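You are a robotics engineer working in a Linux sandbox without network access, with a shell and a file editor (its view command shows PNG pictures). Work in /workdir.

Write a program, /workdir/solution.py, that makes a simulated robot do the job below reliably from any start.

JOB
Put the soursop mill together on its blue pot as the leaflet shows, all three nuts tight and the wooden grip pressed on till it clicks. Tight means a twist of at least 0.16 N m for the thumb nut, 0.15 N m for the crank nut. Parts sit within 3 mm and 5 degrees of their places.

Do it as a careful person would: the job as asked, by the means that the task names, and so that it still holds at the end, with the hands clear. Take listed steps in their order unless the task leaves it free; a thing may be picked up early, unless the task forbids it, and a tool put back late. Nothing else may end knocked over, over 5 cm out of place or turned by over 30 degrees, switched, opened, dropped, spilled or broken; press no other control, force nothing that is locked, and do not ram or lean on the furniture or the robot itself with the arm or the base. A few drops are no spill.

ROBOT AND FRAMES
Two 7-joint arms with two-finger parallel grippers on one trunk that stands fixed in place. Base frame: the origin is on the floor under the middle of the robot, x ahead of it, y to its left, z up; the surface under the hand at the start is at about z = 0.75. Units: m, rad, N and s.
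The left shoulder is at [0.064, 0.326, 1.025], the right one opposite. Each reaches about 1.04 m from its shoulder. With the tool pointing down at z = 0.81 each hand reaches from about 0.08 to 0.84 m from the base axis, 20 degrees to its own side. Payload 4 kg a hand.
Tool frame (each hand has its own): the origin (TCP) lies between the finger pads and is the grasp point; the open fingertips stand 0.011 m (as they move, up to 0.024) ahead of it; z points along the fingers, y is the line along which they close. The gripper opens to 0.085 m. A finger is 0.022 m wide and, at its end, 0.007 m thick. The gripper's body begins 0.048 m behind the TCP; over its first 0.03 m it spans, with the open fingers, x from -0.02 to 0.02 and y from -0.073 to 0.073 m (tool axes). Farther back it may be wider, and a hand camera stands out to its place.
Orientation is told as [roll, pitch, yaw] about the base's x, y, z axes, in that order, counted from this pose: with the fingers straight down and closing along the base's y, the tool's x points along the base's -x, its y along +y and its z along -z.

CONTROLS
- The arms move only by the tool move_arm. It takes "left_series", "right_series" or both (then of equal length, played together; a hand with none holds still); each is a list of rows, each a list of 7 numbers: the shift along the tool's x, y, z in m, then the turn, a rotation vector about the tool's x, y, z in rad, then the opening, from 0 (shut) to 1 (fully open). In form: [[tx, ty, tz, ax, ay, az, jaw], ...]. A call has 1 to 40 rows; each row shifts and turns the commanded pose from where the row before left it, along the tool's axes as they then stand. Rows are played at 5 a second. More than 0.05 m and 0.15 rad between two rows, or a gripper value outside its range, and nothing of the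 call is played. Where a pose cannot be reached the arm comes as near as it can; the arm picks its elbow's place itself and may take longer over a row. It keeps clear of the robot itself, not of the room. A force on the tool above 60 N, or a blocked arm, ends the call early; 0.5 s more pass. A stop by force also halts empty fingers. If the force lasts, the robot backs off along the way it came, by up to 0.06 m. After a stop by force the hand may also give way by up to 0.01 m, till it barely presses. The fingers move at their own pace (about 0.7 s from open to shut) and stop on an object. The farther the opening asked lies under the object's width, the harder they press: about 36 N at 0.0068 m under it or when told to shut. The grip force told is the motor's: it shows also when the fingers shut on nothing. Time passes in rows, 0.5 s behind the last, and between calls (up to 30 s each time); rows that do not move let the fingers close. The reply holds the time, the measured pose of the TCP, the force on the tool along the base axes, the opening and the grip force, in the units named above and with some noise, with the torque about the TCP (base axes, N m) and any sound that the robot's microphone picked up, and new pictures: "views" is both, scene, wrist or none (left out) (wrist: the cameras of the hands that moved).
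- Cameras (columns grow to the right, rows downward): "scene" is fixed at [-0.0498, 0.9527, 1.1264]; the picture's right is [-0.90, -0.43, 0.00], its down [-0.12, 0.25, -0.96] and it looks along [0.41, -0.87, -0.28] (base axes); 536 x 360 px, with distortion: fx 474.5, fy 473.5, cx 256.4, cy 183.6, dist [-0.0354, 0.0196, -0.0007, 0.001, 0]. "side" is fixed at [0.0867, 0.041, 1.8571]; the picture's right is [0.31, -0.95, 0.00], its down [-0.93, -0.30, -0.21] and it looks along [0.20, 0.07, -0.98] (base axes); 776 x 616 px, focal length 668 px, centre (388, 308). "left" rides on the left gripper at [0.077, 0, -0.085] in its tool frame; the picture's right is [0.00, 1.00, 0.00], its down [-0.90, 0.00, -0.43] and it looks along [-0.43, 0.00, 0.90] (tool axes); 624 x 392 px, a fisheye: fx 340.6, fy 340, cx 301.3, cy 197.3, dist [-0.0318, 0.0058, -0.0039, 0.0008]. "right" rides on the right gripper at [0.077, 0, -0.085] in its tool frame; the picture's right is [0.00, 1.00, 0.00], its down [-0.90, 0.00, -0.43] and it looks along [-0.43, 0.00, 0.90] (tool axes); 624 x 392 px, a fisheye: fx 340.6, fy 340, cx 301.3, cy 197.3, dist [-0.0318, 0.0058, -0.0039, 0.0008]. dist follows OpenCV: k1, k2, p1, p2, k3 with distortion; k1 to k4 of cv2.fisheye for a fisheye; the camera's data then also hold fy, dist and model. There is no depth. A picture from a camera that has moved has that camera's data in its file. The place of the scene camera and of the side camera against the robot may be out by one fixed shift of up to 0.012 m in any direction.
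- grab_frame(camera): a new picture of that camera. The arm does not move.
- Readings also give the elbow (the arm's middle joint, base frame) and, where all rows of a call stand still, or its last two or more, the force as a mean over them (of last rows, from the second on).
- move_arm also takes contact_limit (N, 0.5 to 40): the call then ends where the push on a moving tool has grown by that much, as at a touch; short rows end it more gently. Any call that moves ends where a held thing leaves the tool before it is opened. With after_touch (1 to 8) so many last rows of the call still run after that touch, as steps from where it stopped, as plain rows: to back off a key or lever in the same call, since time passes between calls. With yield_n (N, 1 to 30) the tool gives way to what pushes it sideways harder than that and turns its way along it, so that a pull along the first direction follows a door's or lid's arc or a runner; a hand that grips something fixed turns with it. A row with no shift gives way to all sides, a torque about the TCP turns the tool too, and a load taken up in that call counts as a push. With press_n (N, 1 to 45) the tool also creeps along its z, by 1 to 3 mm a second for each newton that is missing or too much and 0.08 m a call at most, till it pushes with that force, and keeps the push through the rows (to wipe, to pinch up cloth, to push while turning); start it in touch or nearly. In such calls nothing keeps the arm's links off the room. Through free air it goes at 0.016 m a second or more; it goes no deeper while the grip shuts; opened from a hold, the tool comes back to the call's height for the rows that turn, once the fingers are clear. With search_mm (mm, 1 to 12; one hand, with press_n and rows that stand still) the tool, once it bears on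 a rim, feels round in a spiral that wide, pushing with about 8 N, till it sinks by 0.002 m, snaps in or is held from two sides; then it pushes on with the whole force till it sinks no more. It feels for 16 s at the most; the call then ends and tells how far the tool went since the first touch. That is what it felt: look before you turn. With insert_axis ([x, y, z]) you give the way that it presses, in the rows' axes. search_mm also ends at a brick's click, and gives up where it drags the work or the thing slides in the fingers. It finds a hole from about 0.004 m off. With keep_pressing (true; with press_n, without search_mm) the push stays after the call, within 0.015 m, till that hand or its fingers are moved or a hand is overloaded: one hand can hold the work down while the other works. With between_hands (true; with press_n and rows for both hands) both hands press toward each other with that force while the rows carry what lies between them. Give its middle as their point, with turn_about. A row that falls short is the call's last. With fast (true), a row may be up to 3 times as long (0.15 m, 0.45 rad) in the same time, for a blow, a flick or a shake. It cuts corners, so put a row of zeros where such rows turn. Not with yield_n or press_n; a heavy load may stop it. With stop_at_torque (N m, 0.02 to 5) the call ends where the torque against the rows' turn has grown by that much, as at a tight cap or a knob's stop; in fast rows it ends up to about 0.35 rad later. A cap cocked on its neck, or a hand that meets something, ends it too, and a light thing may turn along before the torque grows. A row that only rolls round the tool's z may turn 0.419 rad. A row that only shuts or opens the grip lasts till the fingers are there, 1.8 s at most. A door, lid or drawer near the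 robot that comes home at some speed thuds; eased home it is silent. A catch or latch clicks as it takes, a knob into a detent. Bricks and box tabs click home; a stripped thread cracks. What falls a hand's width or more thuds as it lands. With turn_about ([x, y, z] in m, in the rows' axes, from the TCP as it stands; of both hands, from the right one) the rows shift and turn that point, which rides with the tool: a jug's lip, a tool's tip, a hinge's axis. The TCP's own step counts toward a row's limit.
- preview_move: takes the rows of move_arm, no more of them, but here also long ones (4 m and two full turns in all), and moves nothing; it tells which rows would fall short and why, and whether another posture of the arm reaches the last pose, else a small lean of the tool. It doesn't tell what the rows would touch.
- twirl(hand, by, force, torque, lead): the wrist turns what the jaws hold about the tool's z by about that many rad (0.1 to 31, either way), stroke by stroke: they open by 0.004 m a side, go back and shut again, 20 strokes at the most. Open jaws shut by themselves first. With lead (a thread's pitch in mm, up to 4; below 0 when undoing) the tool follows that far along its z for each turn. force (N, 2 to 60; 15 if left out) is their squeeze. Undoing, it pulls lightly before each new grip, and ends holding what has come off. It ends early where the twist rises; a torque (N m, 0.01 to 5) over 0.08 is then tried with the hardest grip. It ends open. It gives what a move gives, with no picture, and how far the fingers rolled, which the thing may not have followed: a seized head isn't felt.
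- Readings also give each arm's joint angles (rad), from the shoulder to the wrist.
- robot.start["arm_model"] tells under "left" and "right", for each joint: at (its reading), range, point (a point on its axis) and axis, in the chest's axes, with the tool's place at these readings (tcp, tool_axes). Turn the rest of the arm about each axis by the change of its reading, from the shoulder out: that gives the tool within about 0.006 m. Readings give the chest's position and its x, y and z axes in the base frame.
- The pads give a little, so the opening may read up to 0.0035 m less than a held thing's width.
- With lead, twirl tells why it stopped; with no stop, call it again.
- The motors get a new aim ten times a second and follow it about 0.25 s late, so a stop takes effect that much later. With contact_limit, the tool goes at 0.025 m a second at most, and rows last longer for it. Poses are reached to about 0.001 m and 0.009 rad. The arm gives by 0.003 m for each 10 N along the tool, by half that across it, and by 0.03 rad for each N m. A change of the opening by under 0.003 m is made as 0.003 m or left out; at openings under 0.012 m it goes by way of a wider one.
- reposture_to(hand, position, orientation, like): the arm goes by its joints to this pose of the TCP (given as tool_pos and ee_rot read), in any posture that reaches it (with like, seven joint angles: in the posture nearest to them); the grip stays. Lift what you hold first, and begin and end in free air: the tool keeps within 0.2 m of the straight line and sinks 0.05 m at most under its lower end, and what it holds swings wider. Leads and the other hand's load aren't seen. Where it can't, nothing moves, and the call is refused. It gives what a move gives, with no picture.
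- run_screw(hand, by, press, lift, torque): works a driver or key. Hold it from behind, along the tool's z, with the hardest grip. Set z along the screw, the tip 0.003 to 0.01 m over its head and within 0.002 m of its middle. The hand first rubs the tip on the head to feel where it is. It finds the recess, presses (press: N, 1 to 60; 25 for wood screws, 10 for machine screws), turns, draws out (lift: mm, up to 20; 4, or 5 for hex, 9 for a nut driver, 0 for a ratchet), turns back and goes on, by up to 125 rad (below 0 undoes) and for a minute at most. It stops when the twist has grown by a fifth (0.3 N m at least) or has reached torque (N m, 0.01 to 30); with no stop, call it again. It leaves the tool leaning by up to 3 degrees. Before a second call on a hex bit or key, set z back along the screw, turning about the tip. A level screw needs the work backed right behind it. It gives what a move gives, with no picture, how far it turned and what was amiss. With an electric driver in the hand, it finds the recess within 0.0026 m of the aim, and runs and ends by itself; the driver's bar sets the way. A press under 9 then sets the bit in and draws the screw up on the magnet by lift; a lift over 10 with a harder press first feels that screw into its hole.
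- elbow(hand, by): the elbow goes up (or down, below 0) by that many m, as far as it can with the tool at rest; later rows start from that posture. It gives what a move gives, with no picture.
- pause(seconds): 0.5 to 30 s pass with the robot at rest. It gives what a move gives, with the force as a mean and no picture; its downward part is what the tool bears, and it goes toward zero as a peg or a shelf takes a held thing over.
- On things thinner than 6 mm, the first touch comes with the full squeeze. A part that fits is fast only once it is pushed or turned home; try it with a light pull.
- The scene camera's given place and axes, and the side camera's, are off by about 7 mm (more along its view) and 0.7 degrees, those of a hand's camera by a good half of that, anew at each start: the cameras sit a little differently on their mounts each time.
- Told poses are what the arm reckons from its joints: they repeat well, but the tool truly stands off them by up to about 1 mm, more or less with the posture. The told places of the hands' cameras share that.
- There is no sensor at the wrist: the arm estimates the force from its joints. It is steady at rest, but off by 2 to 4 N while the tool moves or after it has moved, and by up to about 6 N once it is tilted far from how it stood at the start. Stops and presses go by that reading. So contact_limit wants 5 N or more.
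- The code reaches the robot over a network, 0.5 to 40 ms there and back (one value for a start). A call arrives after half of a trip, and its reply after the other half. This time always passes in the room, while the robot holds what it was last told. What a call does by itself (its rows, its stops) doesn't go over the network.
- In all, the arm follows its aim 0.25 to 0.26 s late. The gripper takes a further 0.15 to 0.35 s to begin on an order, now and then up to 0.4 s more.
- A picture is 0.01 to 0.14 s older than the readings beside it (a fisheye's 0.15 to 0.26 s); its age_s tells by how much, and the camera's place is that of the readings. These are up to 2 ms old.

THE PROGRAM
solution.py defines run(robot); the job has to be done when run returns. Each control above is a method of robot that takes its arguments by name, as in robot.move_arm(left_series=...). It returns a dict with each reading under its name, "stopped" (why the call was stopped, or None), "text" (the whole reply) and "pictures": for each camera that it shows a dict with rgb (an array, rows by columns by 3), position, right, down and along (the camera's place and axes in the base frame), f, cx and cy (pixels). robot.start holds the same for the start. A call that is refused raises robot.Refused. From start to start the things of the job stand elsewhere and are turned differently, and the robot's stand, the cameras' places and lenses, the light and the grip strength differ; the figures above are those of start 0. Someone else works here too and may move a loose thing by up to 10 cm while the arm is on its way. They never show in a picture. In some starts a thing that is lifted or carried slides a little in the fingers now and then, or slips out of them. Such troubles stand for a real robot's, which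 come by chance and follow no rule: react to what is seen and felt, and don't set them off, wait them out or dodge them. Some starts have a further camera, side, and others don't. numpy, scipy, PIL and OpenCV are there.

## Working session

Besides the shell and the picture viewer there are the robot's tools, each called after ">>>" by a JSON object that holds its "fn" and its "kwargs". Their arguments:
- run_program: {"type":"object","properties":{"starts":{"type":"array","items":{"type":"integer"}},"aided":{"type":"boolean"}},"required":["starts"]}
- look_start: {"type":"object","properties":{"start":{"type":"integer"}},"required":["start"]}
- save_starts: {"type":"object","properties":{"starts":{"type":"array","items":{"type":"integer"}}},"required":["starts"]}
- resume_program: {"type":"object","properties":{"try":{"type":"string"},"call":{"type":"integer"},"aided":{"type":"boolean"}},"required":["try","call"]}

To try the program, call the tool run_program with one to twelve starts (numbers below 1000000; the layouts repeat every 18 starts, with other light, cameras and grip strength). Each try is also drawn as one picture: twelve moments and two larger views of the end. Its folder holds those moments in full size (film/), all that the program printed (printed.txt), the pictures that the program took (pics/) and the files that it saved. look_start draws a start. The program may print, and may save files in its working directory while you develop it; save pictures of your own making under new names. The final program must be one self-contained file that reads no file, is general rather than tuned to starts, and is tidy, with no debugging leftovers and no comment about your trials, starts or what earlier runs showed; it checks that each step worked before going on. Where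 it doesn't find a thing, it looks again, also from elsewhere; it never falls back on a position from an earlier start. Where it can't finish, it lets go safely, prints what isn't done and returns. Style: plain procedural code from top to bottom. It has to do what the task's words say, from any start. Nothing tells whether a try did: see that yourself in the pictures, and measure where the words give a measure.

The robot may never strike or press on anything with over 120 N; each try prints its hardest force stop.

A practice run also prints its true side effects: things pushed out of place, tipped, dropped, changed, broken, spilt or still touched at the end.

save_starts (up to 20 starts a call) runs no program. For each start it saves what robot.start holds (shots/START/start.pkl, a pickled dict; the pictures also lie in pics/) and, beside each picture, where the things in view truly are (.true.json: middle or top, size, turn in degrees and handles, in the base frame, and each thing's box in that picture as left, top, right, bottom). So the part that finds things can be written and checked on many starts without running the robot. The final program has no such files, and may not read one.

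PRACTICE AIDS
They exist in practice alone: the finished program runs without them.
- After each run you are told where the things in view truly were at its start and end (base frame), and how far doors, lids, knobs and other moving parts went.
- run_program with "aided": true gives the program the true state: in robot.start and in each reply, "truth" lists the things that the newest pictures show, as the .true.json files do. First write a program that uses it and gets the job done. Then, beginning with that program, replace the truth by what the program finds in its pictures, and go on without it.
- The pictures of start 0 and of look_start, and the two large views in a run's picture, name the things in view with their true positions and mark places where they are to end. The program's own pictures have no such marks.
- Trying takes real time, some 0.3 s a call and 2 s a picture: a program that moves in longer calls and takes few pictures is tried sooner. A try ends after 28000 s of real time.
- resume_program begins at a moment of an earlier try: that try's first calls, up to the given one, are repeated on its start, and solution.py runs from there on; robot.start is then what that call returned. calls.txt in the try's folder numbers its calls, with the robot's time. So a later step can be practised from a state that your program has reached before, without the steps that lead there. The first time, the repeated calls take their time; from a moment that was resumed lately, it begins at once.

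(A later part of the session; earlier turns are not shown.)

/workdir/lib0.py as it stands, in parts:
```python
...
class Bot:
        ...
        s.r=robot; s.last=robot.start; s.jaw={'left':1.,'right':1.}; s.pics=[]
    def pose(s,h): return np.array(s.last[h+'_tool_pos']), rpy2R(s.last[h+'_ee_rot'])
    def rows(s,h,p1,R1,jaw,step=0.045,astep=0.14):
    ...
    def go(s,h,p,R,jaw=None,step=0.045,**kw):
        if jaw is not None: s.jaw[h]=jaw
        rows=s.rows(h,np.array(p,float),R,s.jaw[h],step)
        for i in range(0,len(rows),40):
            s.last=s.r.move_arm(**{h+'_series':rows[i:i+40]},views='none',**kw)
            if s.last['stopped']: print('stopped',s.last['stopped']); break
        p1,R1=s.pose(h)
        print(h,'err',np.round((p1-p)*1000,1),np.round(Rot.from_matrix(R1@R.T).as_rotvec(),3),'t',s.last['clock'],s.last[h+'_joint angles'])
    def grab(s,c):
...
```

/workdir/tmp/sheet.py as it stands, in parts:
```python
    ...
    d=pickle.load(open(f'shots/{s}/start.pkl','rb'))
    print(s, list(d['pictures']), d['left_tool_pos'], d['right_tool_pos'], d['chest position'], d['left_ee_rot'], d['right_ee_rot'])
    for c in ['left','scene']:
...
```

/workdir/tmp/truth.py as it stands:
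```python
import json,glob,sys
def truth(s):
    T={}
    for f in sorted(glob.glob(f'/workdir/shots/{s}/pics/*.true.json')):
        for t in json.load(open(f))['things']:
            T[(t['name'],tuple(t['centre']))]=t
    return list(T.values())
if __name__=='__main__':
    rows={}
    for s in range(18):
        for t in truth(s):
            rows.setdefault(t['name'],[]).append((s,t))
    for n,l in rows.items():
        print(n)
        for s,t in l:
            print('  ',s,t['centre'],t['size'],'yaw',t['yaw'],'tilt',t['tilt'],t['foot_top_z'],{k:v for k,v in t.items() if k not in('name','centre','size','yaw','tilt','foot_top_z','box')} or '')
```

View /workdir/tmp/m.png

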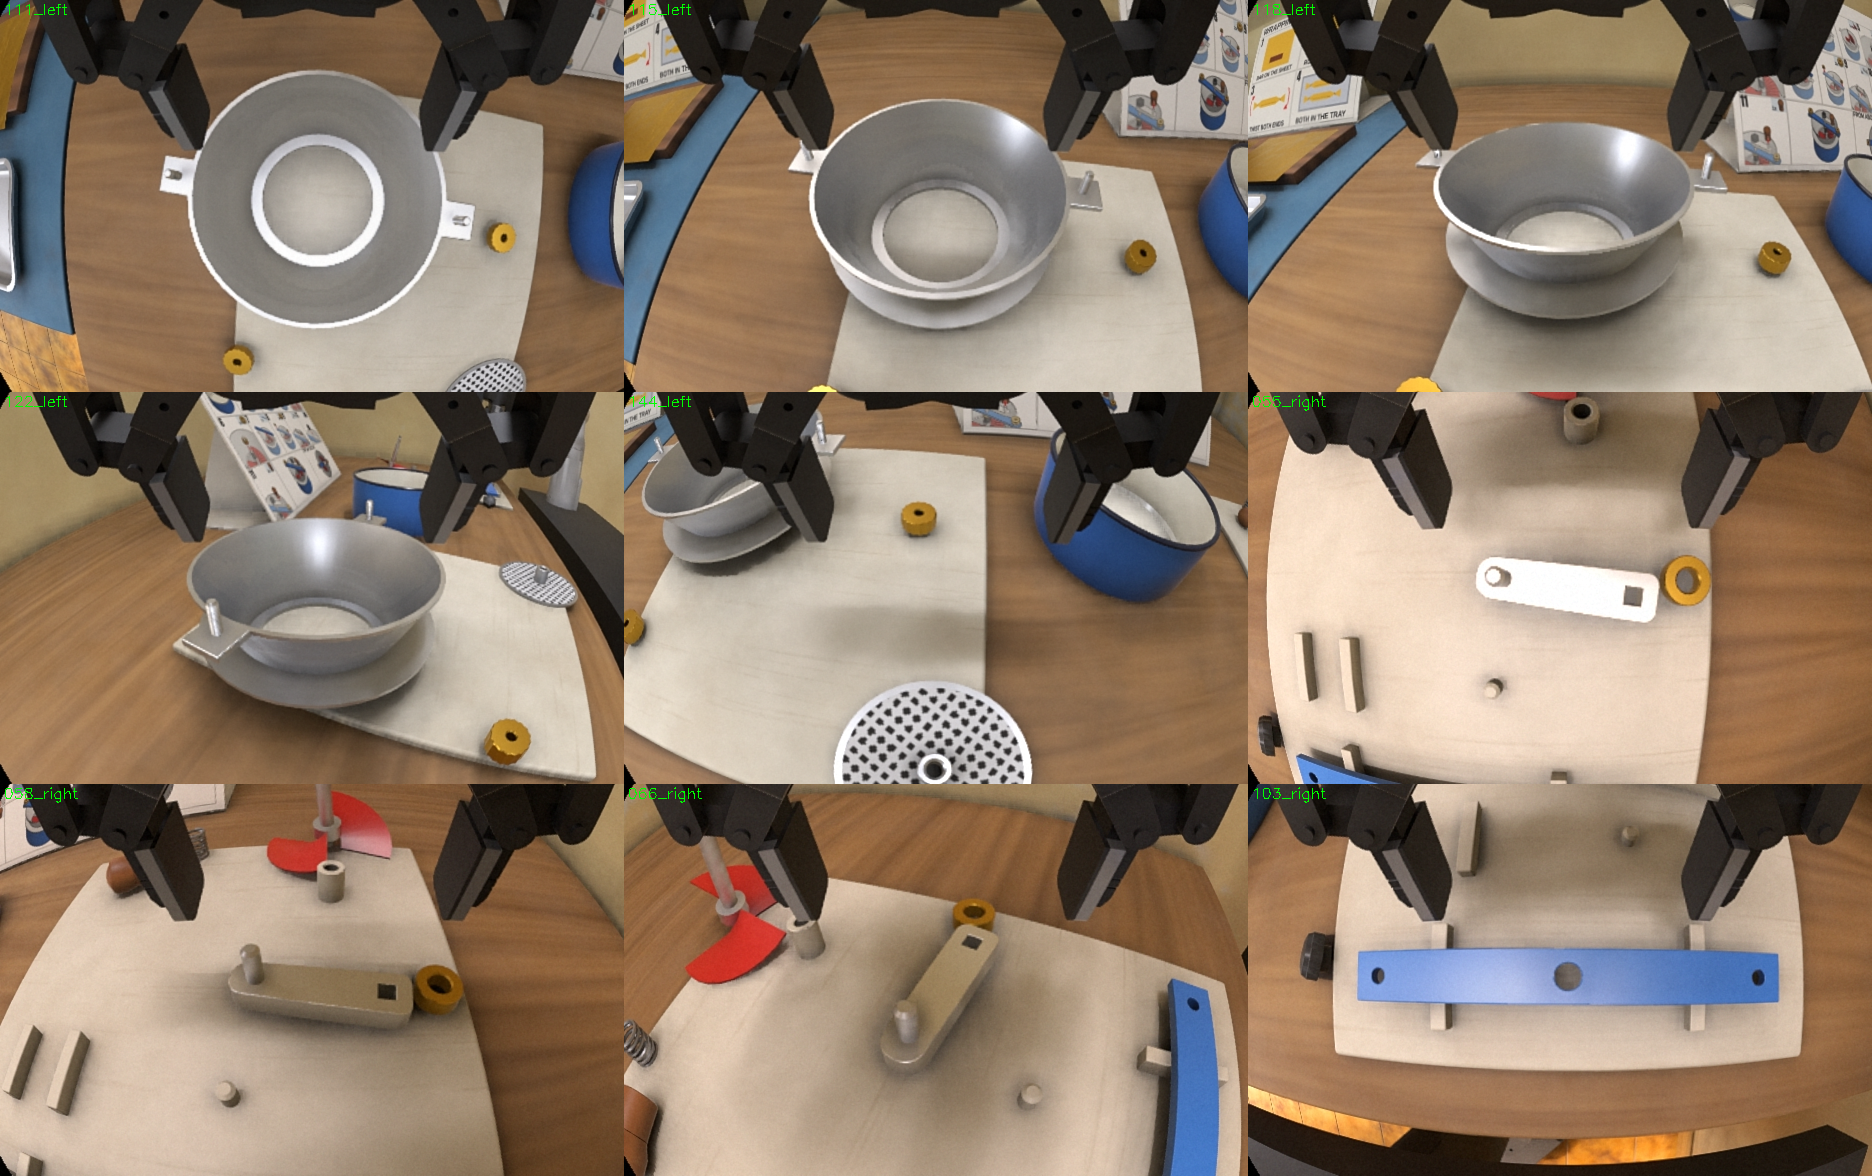

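```bash
cd /workdir; mkdir -p src
cat > lib1.py <<'E'
import numpy as np, pickle, time
from scipy.spatial.transform import Rotation as Rot
R0=np.diag([-1.,1,-1])
def rpy2R(r): return Rot.from_euler('xyz',r).as_matrix()@R0
def R2rpy(R): return Rot.from_matrix(R@R0).as_euler('xyz')
def rv(v): return Rot.from_rotvec(v).as_matrix()
def fk(m,q,chest=np.array([0,0,1.0248])):
    R=np.eye(3);t=np.zeros(3);P=[];A=[]
    for a,p,q0,qi in zip(np.array(m['axis']),np.array(m['point']),m['at'],q):
        a=a/np.linalg.norm(a)
        P.append(R@p+t+chest);A.append(R@a)
        Ri=rv(a*(qi-q0)); t=R@(p-Ri@p)+t; R=R@Ri
    return R@m['tcp']+t+chest, R@np.array(m['tool_axes']).T, np.array(P),np.array(A)
def ik(m,p,R,q3,seed=None):
    q=np.array(seed if seed is not None else [0,0.6,q3,1.5,0,1.0,0.]);q[2]=q3
    free=[0,1,3,4,5,6]
    for it in range(60):
        pp,RR,P,A=fk(m,q)
        e=np.r_[p-pp,Rot.from_matrix(R@RR.T).as_rotvec()*0.3]
        if np.abs(e).max()<1e-4: return (q+np.pi)%(2*np.pi)-np.pi
        J=np.vstack([np.cross(A,pp-P).T,A.T*0.3])[:,free]
        d=np.linalg.solve(J.T@J+1e-4*np.eye(6),J.T@e)
        q[free]+=d*min(1,0.5/np.abs(d).max())
    return None
E
cat > solution.py <<'E'
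import os,sys,json
sys.path.insert(0,'/workdir')
from lib1 import *
np.set_printoptions(precision=3,suppress=True,linewidth=200)
def run(robot):
    M=robot.start['arm_model']
    def rep(h,p,rpy,q3=0):
        q=ik(M[h],np.array(p),rpy2R(rpy),q3)
        try:
            r=robot.reposture_to(hand=h,position=p,orientation=rpy,like=list(q))
        except robot.Refused as e:
            print('refused',h,p,rpy,q,e); return
        print(h,p,rpy,'want',q,'got',np.array(r[h+'_joint angles']),r['clock'],r['stopped'],r[h+'_tool_pos'],r[h+'_ee_rot'],r[h+'_elbow'], 'fkerr',(fk(M[h],r[h+'_joint angles'])[0]-r[h+'_tool_pos'])*1000)
        return r
    def mv(h,rows,**kw):
        r=robot.move_arm(**{h+'_series':rows},views='none',**kw)
        print('  mv',h,np.array(r[h+'_joint angles']),r['clock'],r['stopped'],r[h+'_tool_pos'],r[h+'_ee_rot'],r[h+'_wrist_force'],r[h+'_grip_width'])
        return r
    r=rep('left',[0.45,0.33,1.08],[0,0,3.14]); print(r and r['text'])
    rep('left',[0.45,0.33,1.08],[0,0,-1.57])
    rep('left',[0.45,0.33,1.08],[0,0,3.14])
    rep('right',[0.45,-0.25,1.08],[0,0,-1.57])
    rep('right',[0.45,-0.25,1.08],[0,0,3.14])
    mv('right',[[0,0,0.04,0,0,0,1]]*5)
    mv('right',[[-0.03,0,0,0,0,0,1]]*5)
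    mv('right',[[0,0,0,0,0,0.14,1]]*10)
    mv('right',[[0,0,0,0,0,-0.14,1]]*10)
    mv('right',[[0.03,0,0,0,0,0,1]]*5)
    mv('right',[[0,0,0,0,0,0,1]]*10)
    mv('right',[[0,0,-0.04,0,0,0,1]]*5)
    mv('left',[[0,0,0.04,0,0,0,1]]*4)
    mv('left',[[0,0.04,0,0,0,0,1]]*6)
    mv('left',[[0,-0.04,0,0,0,0,1]]*6)
    rep('left',[0.40,0.40,0.95],[0,0,3.14])
    rep('left',[0.39,0.37,0.83],[0,0,3.14])
    for j in (1,0.8,0.6,0.4,0.2,0):
        mv('left',[[0,0,0,0,0,0,j]]*3)
        mv('left',[[0,0,0.002,0,0,0,j]]*40,contact_limit=6)
        r=robot.pause(seconds=0.5); print(j,r['left_tool_pos'],r['left_grip_width'],r['left_mean force'])
        robot.grab_frame(camera='left')
        mv('left',[[0,0,-0.03,0,0,0,j]])
    print(r['text'])
E
```

```text
(no output)
```

>>> {"fn": "run_program", "kwargs": {"starts": [0]}}

```text
start 0: the program ran to its end; ended at 96 s after 47 calls; force stops 0; side effects: none; picture: runs/004_start0/film.png
truly, at the start (base frame, m): enamel catch pot middle [0.479, 0.113, 0.785], turned 172.0 degrees; mill hopper middle [0.494, 0.443, 0.799], turned -99.0 degrees; sieve disc middle [0.292, 0.277, 0.768], turned 52.0 degrees; red paddle rotor middle [0.551, -0.277, 0.808], turned -111.0 degrees; coil spring middle [0.558, -0.181, 0.769], turned 8.0 degrees; brass bush middle [0.425, -0.328, 0.763], turned -13.0 degrees; bridge bar middle [0.306, -0.209, 0.771], turned -90.0 degrees; crank arm middle [0.422, -0.274, 0.773], turned 82.0 degrees; thumb nut middle [0.463, 0.287, 0.766], turned -164.0 degrees; thumb nut middle [0.358, 0.509, 0.766], turned 67.0 degrees; crank nut middle [0.318, -0.064, 0.762], turned -164.0 degrees; wooden crank grip middle [0.524, -0.142, 0.771], turned -150.0 degrees; soursop mill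 parts board middle [0.428, 0.373, 0.754], turned -96.0 degrees; soursop mill parts board middle [0.416, -0.21, 0.764], turned -90.0 degrees; soursop mill leaflet middle [0.742, 0.043, 0.883], turned -84.0 degrees
truly, at the end (base frame, m): enamel catch pot middle [0.479, 0.113, 0.785], turned 172.0 degrees; mill hopper middle [0.494, 0.443, 0.799], turned -99.0 degrees; sieve disc middle [0.292, 0.277, 0.768], turned 52.0 degrees; red paddle rotor middle [0.551, -0.277, 0.808], turned -111.0 degrees; coil spring middle [0.558, -0.181, 0.769], turned 8.0 degrees; brass bush middle [0.425, -0.328, 0.763], turned -13.0 degrees; bridge bar middle [0.306, -0.209, 0.771], turned -90.0 degrees; crank arm middle [0.422, -0.274, 0.773], turned 82.0 degrees; thumb nut middle [0.463, 0.287, 0.766], turned -164.0 degrees; thumb nut middle [0.358, 0.509, 0.766], turned 67.0 degrees; crank nut middle [0.318, -0.064, 0.762], turned -164.0 degrees; wooden crank grip middle [0.524, -0.142, 0.771], turned -150.0 degrees; soursop mill parts board middle [0.428, 0.373, 0.754], turned -96.0 degrees; soursop mill parts board middle [0.416, -0.21, 0.764], turned -90.0 degrees
  2.229 -0.012  0.363  0.136] 79.5 stopped in row 15 (left hand): the force on the tool changed by as much as was asked; the commanded pose now lies on the row's line, as far along as the tool got [0.39, 0.3702, 0.7809] [0.0, 0.004, -3.14] [-0.3, 0.3, 3.4] 0.0344
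0.4 [0.3901, 0.3702, 0.781] 0.0344 [-0.33, 0.3, 3.17]
  mv left [-0.117  0.466  0.01   2.206 -0.01   0.466  0.133] 81.4 None [0.3904, 0.3701, 0.8109] [0.0, 0.004, -3.14] [-1.1, 1.3, 1.2] 0.0344
  mv left [-0.117  0.466  0.01   2.206 -0.01   0.466  0.133] 83.0 None [0.3904, 0.3701, 0.8109] [0.0, 0.004, -3.14] [-1.0, 1.2, 1.3] 0.0172
  mv left [-0.119  0.545  0.007  2.229 -0.012  0.365  0.134] 86.9 stopped in row 17 (left hand): the force on the tool changed by as much as was asked; the commanded pose now lies on the row's line, as far along as the tool got [0.3899, 0.37, 0.7821] [0.0, 0.004, -3.14] [-0.6, 0.8, 2.5] 0.0172
0.2 [0.3899, 0.37, 0.7821] 0.0172 [-0.64, 0.73, 1.88]
  mv left [-0.12   0.461  0.009  2.208 -0.009  0.468  0.134] 88.8 None [0.3899, 0.3708, 0.8122] [0.0, 0.005, -3.14] [-0.7, 1.7, 0.1] 0.0172
  mv left [-0.126  0.464  0.005  2.199 -0.012  0.48   0.14 ] 90.3 None [0.3899, 0.3708, 0.8121] [0.004, -0.002, -3.14] [1.3, 1.2, 0.7] 0.0
  mv left [-0.126  0.546  0.003  2.222 -0.014  0.375  0.14 ] 94.4 stopped in row 18 (left hand): the force on the tool changed by as much as was asked; the commanded pose now lies on the row's line, as far along as the tool got [0.3898, 0.3706, 0.782] [0.004, -0.002, -3.14] [0.7, 0.7, 1.2] 0.0
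0 [0.3898, 0.3706, 0.782] 0.0 [0.93, 0.62, 0.79]
  mv left [-0.124  0.466  0.005  2.199 -0.012  0.478  0.138] 96.2 None [0.3904, 0.3703, 0.8122] [0.004, 0.0, -3.14] [-0.7, 0.0, -0.1] 0.0
clock: 95.4
left_tool_pos: [0.3898, 0.3706, 0.782]
left_ee_rot: [0.004, -0.002, -3.14]
left_wrist_force: [1.0, 0.6, 0.6]
left_mean force: [0.93, 0.62, 0.79]
left_torque: [-0.23, 0.08, 0.01]
left_grip_width: 0.0
left_gripper_force: 26.2
left_joint angles: [-0.126, 0.546, 0.003, 2.222, -0.014, 0.375, 0.14]
left_elbow: [0.2761, 0.3631, 1.384]
right_tool_pos: [0.4498, -0.2501, 1.0799]
right_ee_rot: [0.002, 0.002, 3.138]
right_wrist_force: [-1.4, -0.2, 0.2]
right_mean force: [-1.39, -0.19, 0.18]
right_torque: [0.09, -0.13, -0.05]
right_grip_width: 0.0852
right_gripper_force: 0.1
right_joint angles: [0.199, 0.208, -0.002, 1.515, 0.003, 1.417, -0.204]
right_elbow: [0.1461, -0.3179, 1.4369]
chest position: [-0.0, 0.0, 1.0247]
chest axes: [[1.0, 0.0, 0.0], [0.0, 1.0, 0.0], [0.0, 0.0, 1.0]]
```

```bash
cd /workdir; head -c 5000 runs/004_start0/printed.txt
```

```text
left [0.45, 0.33, 1.08] [0, 0, 3.14] want [-0.004  0.19   0.     1.536 -0.     1.416  0.005] got [ 0.028  0.188  0.035  1.538 -0.002  1.415  0.005] 7.2 None [0.4498, 0.3303, 1.0802] [-0.005, 0.002, -3.142] [0.1388, 0.3329, 1.4381] fkerr [-0.028 -0.199 -0.215]
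clock: 7.2
left_tool_pos: [0.4498, 0.3303, 1.0802]
left_ee_rot: [-0.005, 0.002, -3.142]
left_wrist_force: [0.1, 0.4, 1.3]
left_torque: [-0.05, -0.01, 0.04]
left_grip_width: 0.0852
left_gripper_force: 0.0
left_joint angles: [0.028, 0.188, 0.035, 1.538, -0.002, 1.415, 0.005]
left_elbow: [0.1388, 0.3329, 1.4381]
right_tool_pos: [0.4482, -0.1031, 1.0769]
right_ee_rot: [0.0, 0.0, 0.0]
right_wrist_force: [-0.5, 0.1, -0.1]
right_torque: [0.01, 0.03, 0.02]
right_grip_width: 0.0852
right_gripper_force: 0.1
right_joint angles: [0.206, 0.375, -0.485, 1.34, 0.173, 1.468, 2.461]
right_elbow: [0.209, -0.3051, 1.417]
chest position: [-0.0, 0.0, 1.0247]
chest axes: [[1.0, 0.0, 0.0], [0.0, 1.0, 0.0], [0.0, 0.0, 1.0]]
left [0.45, 0.33, 1.08] [0, 0, -1.57] want [-0.004  0.19   0.     1.536 -0.     1.416 -1.568] got [ 0.028  0.188  0.037  1.538 -0.005  1.415 -1.559] 12.4 None [0.4501, 0.3299, 1.08] [0.0, 0.001, -1.573] [0.1388, 0.3329, 1.4381] fkerr [-0.256  0.043 -0.017]
left [0.45, 0.33, 1.08] [0, 0, 3.14] want [-0.004  0.19   0.     1.536 -0.     1.416  0.005] got [-0.01   0.19  -0.01   1.536  0.002  1.415 -0.002] 17.6 None [0.4501, 0.3296, 1.0799] [0.0, 0.0, -3.14] [0.1391, 0.3361, 1.438] fkerr [-0.022 -0.224 -0.001]
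right [0.45, -0.25, 1.08] [0, 0, -1.57] want [ 0.199  0.209  0.     1.512 -0.     1.421  1.373] got [ 0.152  0.211 -0.056  1.508  0.009  1.422  1.368] 21.5 None [0.4503, -0.2501, 1.08] [-0.002, 0.003, -1.566] [0.148, -0.322, 1.4361] fkerr [ 0.169 -0.017  0.566]
right [0.45, -0.25, 1.08] [0, 0, 3.14] want [ 0.199  0.209  0.     1.512 -0.     1.421 -0.201] got [ 0.211  0.209  0.017  1.51  -0.003  1.424 -0.194] 26.7 None [0.4499, -0.2501, 1.0801] [0.0, -0.002, -3.141] [0.1471, -0.317, 1.4361] fkerr [ 0.165 -0.61   0.352]
  mv right [ 0.204  0.424  0.009  1.916 -0.007  0.805 -0.19 ] 28.2 None [0.4496, -0.2501, 0.88] [0.0, -0.003, -3.139] [-1.8, 1.1, 1.5] 0.0852
  mv right [ 0.297  0.152 -0.024  2.346  0.007  0.642 -0.323] 29.7 None [0.2993, -0.2498, 0.8798] [0.0, 0.002, -3.14] [-2.1, -0.3, 0.2] 0.0852
  mv right [ 0.482  0.15   0.187  2.346 -0.047  0.651 -1.665] 32.2 None [0.3002, -0.2499, 0.8804] [0.002, 0.0, 1.735] [-1.1, 1.0, -0.7] 0.0852
  mv right [ 0.29   0.152 -0.035  2.344  0.014  0.644 -0.335] 34.8 None [0.2999, -0.2495, 0.8803] [0.002, 0.003, -3.14] [-1.3, -0.7, 0.3] 0.0852
  mv right [ 0.197  0.424 -0.002  1.916  0.003  0.801 -0.204] 36.3 None [0.4509, -0.2502, 0.8797] [0.002, 0.0, 3.138] [-0.8, 0.5, 1.9] 0.0852
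  mv right [ 0.199  0.422 -0.002  1.922  0.003  0.796 -0.206] 38.8 None [0.45, -0.2504, 0.8797] [0.002, 0.002, 3.138] [-1.0, 0.2, 1.9] 0.0852
  mv right [ 0.199  0.204 -0.002  1.517  0.002  1.415 -0.204] 40.3 None [0.45, -0.2504, 1.0806] [0.002, 0.005, 3.138] [-0.8, -0.5, -0.7] 0.0852
  mv left [-0.012  0.344 -0.012  1.885  0.005  0.916 -0.005] 41.6 None [0.4498, 0.3294, 0.9199] [0.0, -0.002, -3.14] [-0.3, 0.2, 1.9] 0.0852
  mv left [ 0.49   0.478 -0.082  1.662  0.045  1.002 -0.592] 44.1 None [0.4502, 0.0905, 0.92] [0.0, 0.002, -3.14] [-0.4, 1.2, 1.3] 0.0852
  mv left [-0.012  0.342 -0.014  1.885  0.005  0.915 -0.005] 46.5 None [0.45, 0.3295, 0.9199] [0.0, 0.0, -3.14] [1.5, 0.1, 0.8] 0.0852
left [0.4, 0.4, 0.95] [0, 0, 3.14] want [-0.207  0.209  0.     1.959 -0.     0.973  0.209] got [-0.183  0.206  0.03   1.962 -0.01   0.97   0.215] 47.9 None [0.4, 0.4, 0.9497] [0.002, 0.004, -3.138] [0.1441, 0.3509, 1.437] fkerr [ 0.364 -0.188  0.612]
left [0.39, 0.37, 0.83] [0, 0, 3.14] want [-0.125  0.418  0.     2.184 -0.     0.539  0.127] got [-0.117  0.419  0.012  2.185 -0.01   0.538  0.134] 50.6 None [0.3897, 0.3702, 0.8298] [0.0, 0.0, -3.14] [0.2291, 0.3548, 1.4091] fkerr [-0.046  0.177 -0.248]
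  mv left [-0.115  0.419  0.012  2.185 -0.01   0.538  0.134] 51.7 None [0.3898, 0.3702, 0.8298] [0.0, 0.0, -3.14] [-0.3, -0.2, 1.5] 0.0852
  mv left [-0.119  0.583  0.009  2.232 -0.016  0.326  0.138] 58.7 stopped in row 33 (left hand): the force on the tool changed by as much as was asked; the commanded pose now lies on the row's line, as far along as the tool got [0.3904, 0.3699, 0.7687] [0.0, 0.0, -3.14] [-0.6, 0.0, 2.5] 0.0852
1 [0.3903, 0.3699, 0.7687] 0.0852 [-0.58, 0.01, 2.02]
  mv left [-0.117  0.497  0.01   2.213 -0.012  0.429  0.134] 60.6 None [0.3902, 0.3699, 0.7992] [0.0, 0.002, -3.14] [-0.4, -0.3, -1.1] 0.0852
  mv left [-0.117  0.501  0.01   2.215 -0.012  0.426  0.134] 62.1 None [0.3901, 0.3698, 0.7983] [0.0, 0.002, -3.14] [-1.0, 0.7, -0.8] 0.0684
  mv left [-0.119  0.567  0.009  2.229 -0.014  0.346  0.138] 65.4 stopped in row 14 (left hand): the force on the tool changed by as much as was asked; the commanded pose now lies on the row's line, as far along as the tool got [0.3903, 0.3703, 0.7746] [0.0, 0.002, -3.14] [-0.6, -0.2, 3.0] 0.0684
0.8 [
```

```bash
cd /workdir
cat > lib2.py <<'E'
import numpy as np, pickle, time, cv2
from scipy.spatial.transform import Rotation as Rot
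np.set_printoptions(precision=3,suppress=True,linewidth=200)
R0=np.diag([-1.,1,-1])
def rpy2R(r): return Rot.from_euler('xyz',r).as_matrix()@R0
def R2rpy(R): return Rot.from_matrix(R@R0).as_euler('xyz')
def rv(v): return cv2.Rodrigues(np.asarray(v,float))[0]
def fk(m,q,chest=np.array([0,0,1.0248])):
    R=np.eye(3);t=np.zeros(3);P=[];A=[]
    for a,p,q0,qi in zip(np.array(m['axis']),np.array(m['point']),m['at'],q):
        P.append(R@p+t+chest);A.append(R@a)
        Ri=rv(a*(qi-q0)); t=R@(p-Ri@p)+t; R=R@Ri
    return R@m['tcp']+t+chest, R@np.array(m['tool_axes']).T, np.array(P),np.array(A)
def ik(m,p,R,q3,seed=None):
    q=np.array(seed if seed is not None else [0,0.6,q3,1.5,0,1.0,0.]);q[2]=q3
    free=[0,1,3,4,5,6]
    for it in range(40):
        pp,RR,P,A=fk(m,q)
        e=np.r_[p-pp,Rot.from_matrix(R@RR.T).as_rotvec()*0.3]
        if np.abs(e).max()<1e-4: return (q+np.pi)%(2*np.pi)-np.pi
        J=np.vstack([np.cross(A,pp-P).T,A.T*0.3])[:,free]
        d=np.linalg.solve(J.T@J+1e-4*np.eye(6),J.T@e)
        q[free]+=d*min(1,0.5/np.abs(d).max())
    return None
def posture(m,p,R):
    lo,hi=np.array(m['range']).T; best=None
    for q3 in (0,.4,-.4,.8,-.8):
        q=ik(m,p,R,q3)
        if q is None: continue
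        for flip in (0,1):
            if flip:
                q=q.copy();q[4]+=np.pi;q[5]*=-1;q[6]+=np.pi;q=(q+np.pi)%(2*np.pi)-np.pi
            if (q<lo+.05).any() or (q>hi-.05).any() or fk(m,q)[2][3][1]<-0.45: continue
            c=abs(q3)+abs(q[4])*0.5
            if best is None or c<best[0]: best=(c,q)
        if best and best[0]<0.6: break
    return best and best[1]
CAM=np.array([0.077,0,-0.085])
CR=np.array([[0,1,0],[-0.9033,0,-0.429],[-0.429,0,0.9033]]).T
class Bot:
    def __init__(s,robot):
        s.r=robot; s.last=robot.start; s.jaw={'left':1.,'right':1.}; s.pics=[]; s.M=robot.start['arm_model']
    def pose(s,h): return np.array(s.last[h+'_tool_pos']), rpy2R(s.last[h+'_ee_rot'])
    def rep(s,h,p,R):
        q=posture(s.M[h],np.array(p),R)
        if q is None: print('no ik',h,p); return False
        try: s.last=s.r.reposture_to(hand=h,position=[float(x) for x in p],orientation=[float(x) for x in R2rpy(R)],like=[float(x) for x in q])
        except s.r.Refused as e: print('refused',e); return False
        if s.last['stopped']: print('STOP',s.last['stopped'])
        return True
    def rows(s,h,p1,R1,jaw,step=0.045,astep=0.14):
        p0,Ra=s.pose(h)
        w=Rot.from_matrix(Ra.T@R1).as_rotvec()
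        n=int(max(1,np.ceil(np.linalg.norm(p1-p0)/step),np.ceil(np.linalg.norm(w)/astep)))
        rows=[];R=Ra
        for i in range(n):
            rows.append([*(R.T@(p1-p0)/n),*(w/n),jaw]); R=R@rv(w/n)
        return [[float(x) for x in r] for r in rows]
    def go(s,h,p,R=None,jaw=None,step=0.045,**kw):
        if jaw is not None: s.jaw[h]=jaw
        if R is None: R=s.pose(h)[1]
        rows=s.rows(h,np.array(p,float),R,s.jaw[h],step)
        for i in range(0,len(rows),40):
            s.last=s.r.move_arm(**{h+'_series':rows[i:i+40]},views='none',**kw)
            if s.last['stopped']: print('stopped',s.last['stopped']); break
    def grip(s,h,jaw):
        s.jaw[h]=jaw; s.last=s.r.move_arm(**{h+'_series':[[0,0,0,0,0,0,jaw]]*3},views='none'); print('grip',s.last[h+'_grip_width'],s.last[h+'_gripper_force'])
    def grab(s,c,tag=''):
        s.r.pause(seconds=0.5)
        r=s.r.grab_frame(camera=c); p=dict(r['pictures'][c]); p['tag']=tag;p['hand']=c
        p['read']={k:v for k,v in r.items() if k not in('pictures','text')}
        s.pics.append(p); s.last={**s.last,**r}; return p
    def look(s,h,target,yaw,tilt,dist,tag='',off=0.0):
        "yaw of the tool; tilt = camera axis off the vertical"
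        R=rpy2R([0,0,yaw])@rv([0,-(tilt-0.4434),0])
        ray=R@CR@rv([off,0,0])[:,2]
        p=np.array(target)-ray*dist-R@CAM
        if s.rep(h,p,R): return s.grab(h,tag)
    def save(s): pickle.dump(s.pics,open('pics.pkl','wb'))
E
cat > solution.py <<'E'
import os,sys,json
sys.path.insert(0,'/workdir')
from lib2 import *
def run(robot):
    b=Bot(robot)
    pos={}
    for t in robot.start['truth']: pos.setdefault(t['name'],[]).append(np.array(t['centre']))
    home={'left':[0.35,0.5,1.08],'right':[0.35,-0.38,1.08]}
    for h in home: b.rep(h,home[h],rpy2R([0,0,np.pi]))
    pot=pos['enamel catch pot'][0]+[0,0,0.035]
    def ring(h,c,tag,dist,tilts,yaws=(60,120,180,240,300)):
        b.rep(h,c+[0,0,0.16],rpy2R([0,0,np.radians(yaws[0])]))
        for i,t in enumerate(tilts):
            for y in (yaws[::-1] if i%2 else yaws):
                b.look(h,c,np.radians(y),np.radians(t),dist,tag)
        b.go(h,b.pose(h)[0]+[0,0,0.08])
    for h in home:
        ring(h,pot,'pot',0.19,(5,25,45))
        if h=='left':
            ring(h,pos['mill hopper'][0]+[0,0,0.02],'hopper',0.2,(10,50))
            ring(h,pos['sieve disc'][0],'sieve',0.15,(5,45),(90,180,270))
            ring(h,pos['thumb nut'][0],'nut',0.135,(5,50),(90,180,270))
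        else:
            ring(h,pos['red paddle rotor'][0],'rotor',0.18,(15,55))
            ring(h,pos['bridge bar'][0],'bar',0.15,(5,45),(90,180,270))
            for n in ['coil spring','brass bush','crank arm','crank nut','wooden crank grip']:
                ring(h,pos[n][0],n,0.15,(5,45),(90,180,270))
        b.rep(h,home[h],rpy2R([0,0,np.pi]))
    b.save()
E
```

```text
(no output)
```

>>> {"fn": "run_program", "kwargs": {"starts": [0], "aided": true}}

```text
start 0: the program ran to its end; ended at 581 s after 304 calls; force stops 0; side effects: none; picture: runs/005_start0/film.png
truly, at the start (base frame, m): enamel catch pot middle [0.479, 0.113, 0.785], turned 172.0 degrees; mill hopper middle [0.494, 0.443, 0.799], turned -99.0 degrees; sieve disc middle [0.292, 0.277, 0.768], turned 52.0 degrees; red paddle rotor middle [0.551, -0.277, 0.808], turned -111.0 degrees; coil spring middle [0.558, -0.181, 0.769], turned 8.0 degrees; brass bush middle [0.425, -0.328, 0.763], turned -13.0 degrees; bridge bar middle [0.306, -0.209, 0.771], turned -90.0 degrees; crank arm middle [0.422, -0.274, 0.773], turned 82.0 degrees; thumb nut middle [0.463, 0.287, 0.766], turned -164.0 degrees; thumb nut middle [0.358, 0.509, 0.766], turned 67.0 degrees; crank nut middle [0.318, -0.064, 0.762], turned -164.0 degrees; wooden crank grip middle [0.524, -0.142, 0.771], turned -150.0 degrees; soursop mill parts board middle [0.428, 0.373, 0.754], turned -96.0 degrees; soursop mill parts board middle [0.416, -0.21, 0.764], turned -90.0 degrees; soursop mill leaflet middle [0.742, 0.043, 0.883], turned -84.0 degrees
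truly, at the end (base frame, m): enamel catch pot middle [0.508, 0.097, 0.785], turned 165.0 degrees; mill hopper middle [0.458, 0.454, 0.799], turned -124.0 degrees; sieve disc middle [0.292, 0.277, 0.768], turned 52.0 degrees; red paddle rotor middle [0.592, -0.286, 0.803], turned -107.0 degrees; coil spring middle [0.558, -0.181, 0.769], turned 8.0 degrees; brass bush middle [0.425, -0.328, 0.763], turned -13.0 degrees; bridge bar middle [0.311, -0.205, 0.771], turned -98.0 degrees; crank arm middle [0.422, -0.274, 0.773], turned 82.0 degrees; thumb nut middle [0.454, 0.292, 0.766], turned -167.0 degrees; thumb nut middle [0.358, 0.509, 0.766], turned 67.0 degrees; crank nut middle [0.318, -0.064, 0.762], turned -164.0 degrees; wooden crank grip middle [0.524, -0.142, 0.771], turned -150.0 degrees; soursop mill parts board middle [0.428, 0.374, 0.754], turned -96.0 degrees; soursop mill parts board middle [0.416, -0.21, 0.764], turned -90.0 degrees
no ik left [0.263 0.277 0.811]
no ik right [0.492 0.135 0.903]
no ik right [0.496 0.142 0.9  ]
no ik right [ 0.277 -0.209  0.814]
no ik right [ 0.396 -0.328  0.806]
no ik right [ 0.393 -0.274  0.816]
```

```bash
cd /workdir; ls runs/005_start0 -la; df -h . | tail -1
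```

```text
total 67632
drwxr-xr-x 4 agent agent     4096 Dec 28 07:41 .
drwxr-xr-x 6 agent agent     4096 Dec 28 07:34 ..
-rw-r--r-- 1 agent agent     6565 Jan  1  1970 calls.txt
drwxr-xr-x 2 agent agent     4096 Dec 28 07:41 film
-rw-r--r-- 1 agent agent  1452149 Jan  1  1970 film.png
drwxr-xr-x 2 agent agent    12288 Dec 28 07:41 pics
-rw-r--r-- 1 agent agent 67757617 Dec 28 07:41 pics.pkl
-rw-r--r-- 1 agent agent      200 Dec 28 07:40 printed.txt
-rw-r--r-- 1 agent agent     1354 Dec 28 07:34 solution.py
/dev/vda        252G  1.6G   80G   2% /
```

```bash
cd /workdir; cat > tmp/a.py <<'E'
import pickle,numpy as np,cv2
P=pickle.load(open('runs/005_start0/pics.pkl','rb'))
prev={}
for i,p in enumerate(P):
    h=p['hand'];r=p['read']
    T={t['name'][:6]:t['centre'] for t in r.get('truth',[]) if t['name'] not in('thumb nut',) and 'board' not in t['name']}
    ch=[(k,v) for k,v in T.items() if k in prev and prev[k]!=v]; prev.update(T)
    q=r[h+'_joint angles']
    print(i,h[0],p['tag'][:6],np.round(q[4:],1),ch or '',end=' | ')
E
python3 tmp/a.py
```

```text
Traceback (most recent call last):
  File "/workdir/tmp/a.py", line 8, in <module>
    q=r[h+'_joint angles']
      ~^^^^^^^^^^^^^^^^^^^
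KeyError: 'left_joint angles'
```

```bash
cd /workdir; python3 -c "
import pickle
P=pickle.load(open('runs/005_start0/pics.pkl','rb'))
print({k:v for k,v in P[0]['read'].items() if k!='truth'}, {k:v for k,v in P[0].items() if k not in('rgb','read')})
prev={}
for i,p in enumerate(P):
    h=p['hand'];r=p['read']
    T={t['name'][:6]:t['centre'] for t in r.get('truth',[]) if t['name'] not in('thumb nut',) and 'board' not in t['name']}
    ch=[(k,v) for k,v in T.items() if k in prev and prev[k]!=v]; prev.update(T)
    print(i,h[0],p['tag'][:6],ch or '',end=' | ')
"; awk '$4=="reposture_to"{print $1, $2-t} {t=$2}' runs/005_start0/calls.txt | awk '$2>7' | tr '\n' ';'
```

```text
{'stopped': None, 'taken': ''} {'position': array([0.4704, 0.0981, 1.0088]), 'right': array([-8.654e-01,  5.013e-01,  7.000e-04]), 'down': array([0.4994, 0.862 , 0.0871]), 'along': array([ 0.0431,  0.0757, -0.9962]), 'f': 340.6, 'cx': 301.3, 'cy': 197.3, 'fy': 340.0, 'dist': array([-0.0318,  0.0058, -0.0039,  0.0008]), 'model': 'fisheye', 'age_s': 0.212, 'tag': 'pot', 'hand': 'left'}
0 l pot  | 1 l pot  | 2 l pot  | 3 l pot  | 4 l pot  | 5 l pot  | 6 l pot  | 7 l pot  | 8 l pot  | 9 l pot  | 10 l pot  | 11 l pot  | 12 l pot  | 13 l pot  | 14 l pot  | 15 l hopper  | 16 l hopper  | 17 l hopper  | 18 l hopper  | 19 l hopper  | 20 l hopper  | 21 l hopper  | 22 l hopper  | 23 l hopper  | 24 l hopper  | 25 l sieve  | 26 l sieve  | 27 l sieve  | 28 l sieve  | 29 l sieve  | 30 l nut  | 31 l nut [('mill h', [0.458, 0.454, 0.799])] | 32 l nut [('enamel', [0.508, 0.097, 0.785])] | 33 l nut  | 34 l nut  | 35 l nut  | 36 r pot  | 37 r pot  | 38 r pot  | 39 r pot  | 40 r pot  | 41 r pot  | 42 r pot  | 43 r pot  | 44 r pot  | 45 r pot  | 46 r pot  | 47 r pot  | 48 r pot  | 49 r rotor  | 50 r rotor  | 51 r rotor  |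 52 r rotor  | 53 r rotor  | 54 r rotor  | 55 r rotor  | 56 r rotor  | 57 r rotor  | 58 r rotor  | 59 r bar  | 60 r bar  | 61 r bar  | 62 r bar  | 63 r bar  | 64 r coil s  | 65 r coil s  | 66 r coil s [('red pa', [0.592, -0.286, 0.803])] | 67 r coil s  | 68 r coil s  | 69 r coil s  | 70 r brass   | 71 r brass   | 72 r brass   | 73 r brass   | 74 r brass   | 75 r crank   | 76 r crank   | 77 r crank   | 78 r crank   | 79 r crank   | 80 r crank   | 81 r crank   | 82 r crank  [('bridge', [0.311, -0.205, 0.771])] | 83 r crank   | 84 r crank   | 85 r crank   | 86 r wooden  | 87 r wooden  | 88 r wooden  | 89 r wooden  | 90 r wooden  | 91 r wooden  | 1 8;2 7.3;50 13.6;86 15;106 8;120 9.6;161 10.2;197 14.6;217 8.9;234 14.3;251 14.2;271 13.7;291 9.6;
```

```bash
cd /workdir; cat > tmp/show.py <<'E'
import pickle,numpy as np,cv2,sys
P=pickle.load(open(sys.argv[1],'rb'))
cols=int(sys.argv[2]);o=[]
for a in sys.argv[3:]:
    i,half=map(int,a.split(':')[:2]); dy=int((a+':0').split(':')[2])
    im=cv2.copyMakeBorder(P[i]['rgb'],200,200,200,200,0)[397+dy-half:397+dy+half,501-half:501+half][::-1,::-1,::-1]
    c=cv2.resize(im,(1500//cols,1500//cols),interpolation=cv2.INTER_CUBIC);cv2.putText(c,str(i),(3,14),0,0.5,(0,255,0),1);o.append(c)
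while len(o)%cols:o.append(o[0]*0)
cv2.imwrite('tmp/m.png',np.vstack([np.hstack(o[i:i+cols]) for i in range(0,len(o),cols)]))
E
python3 tmp/show.py runs/005_start0/pics.pkl 3 2:170 12:170 22:170 25:130 28:130 31:50 34:50 35:50 55:130
```

```text
(no output)
```

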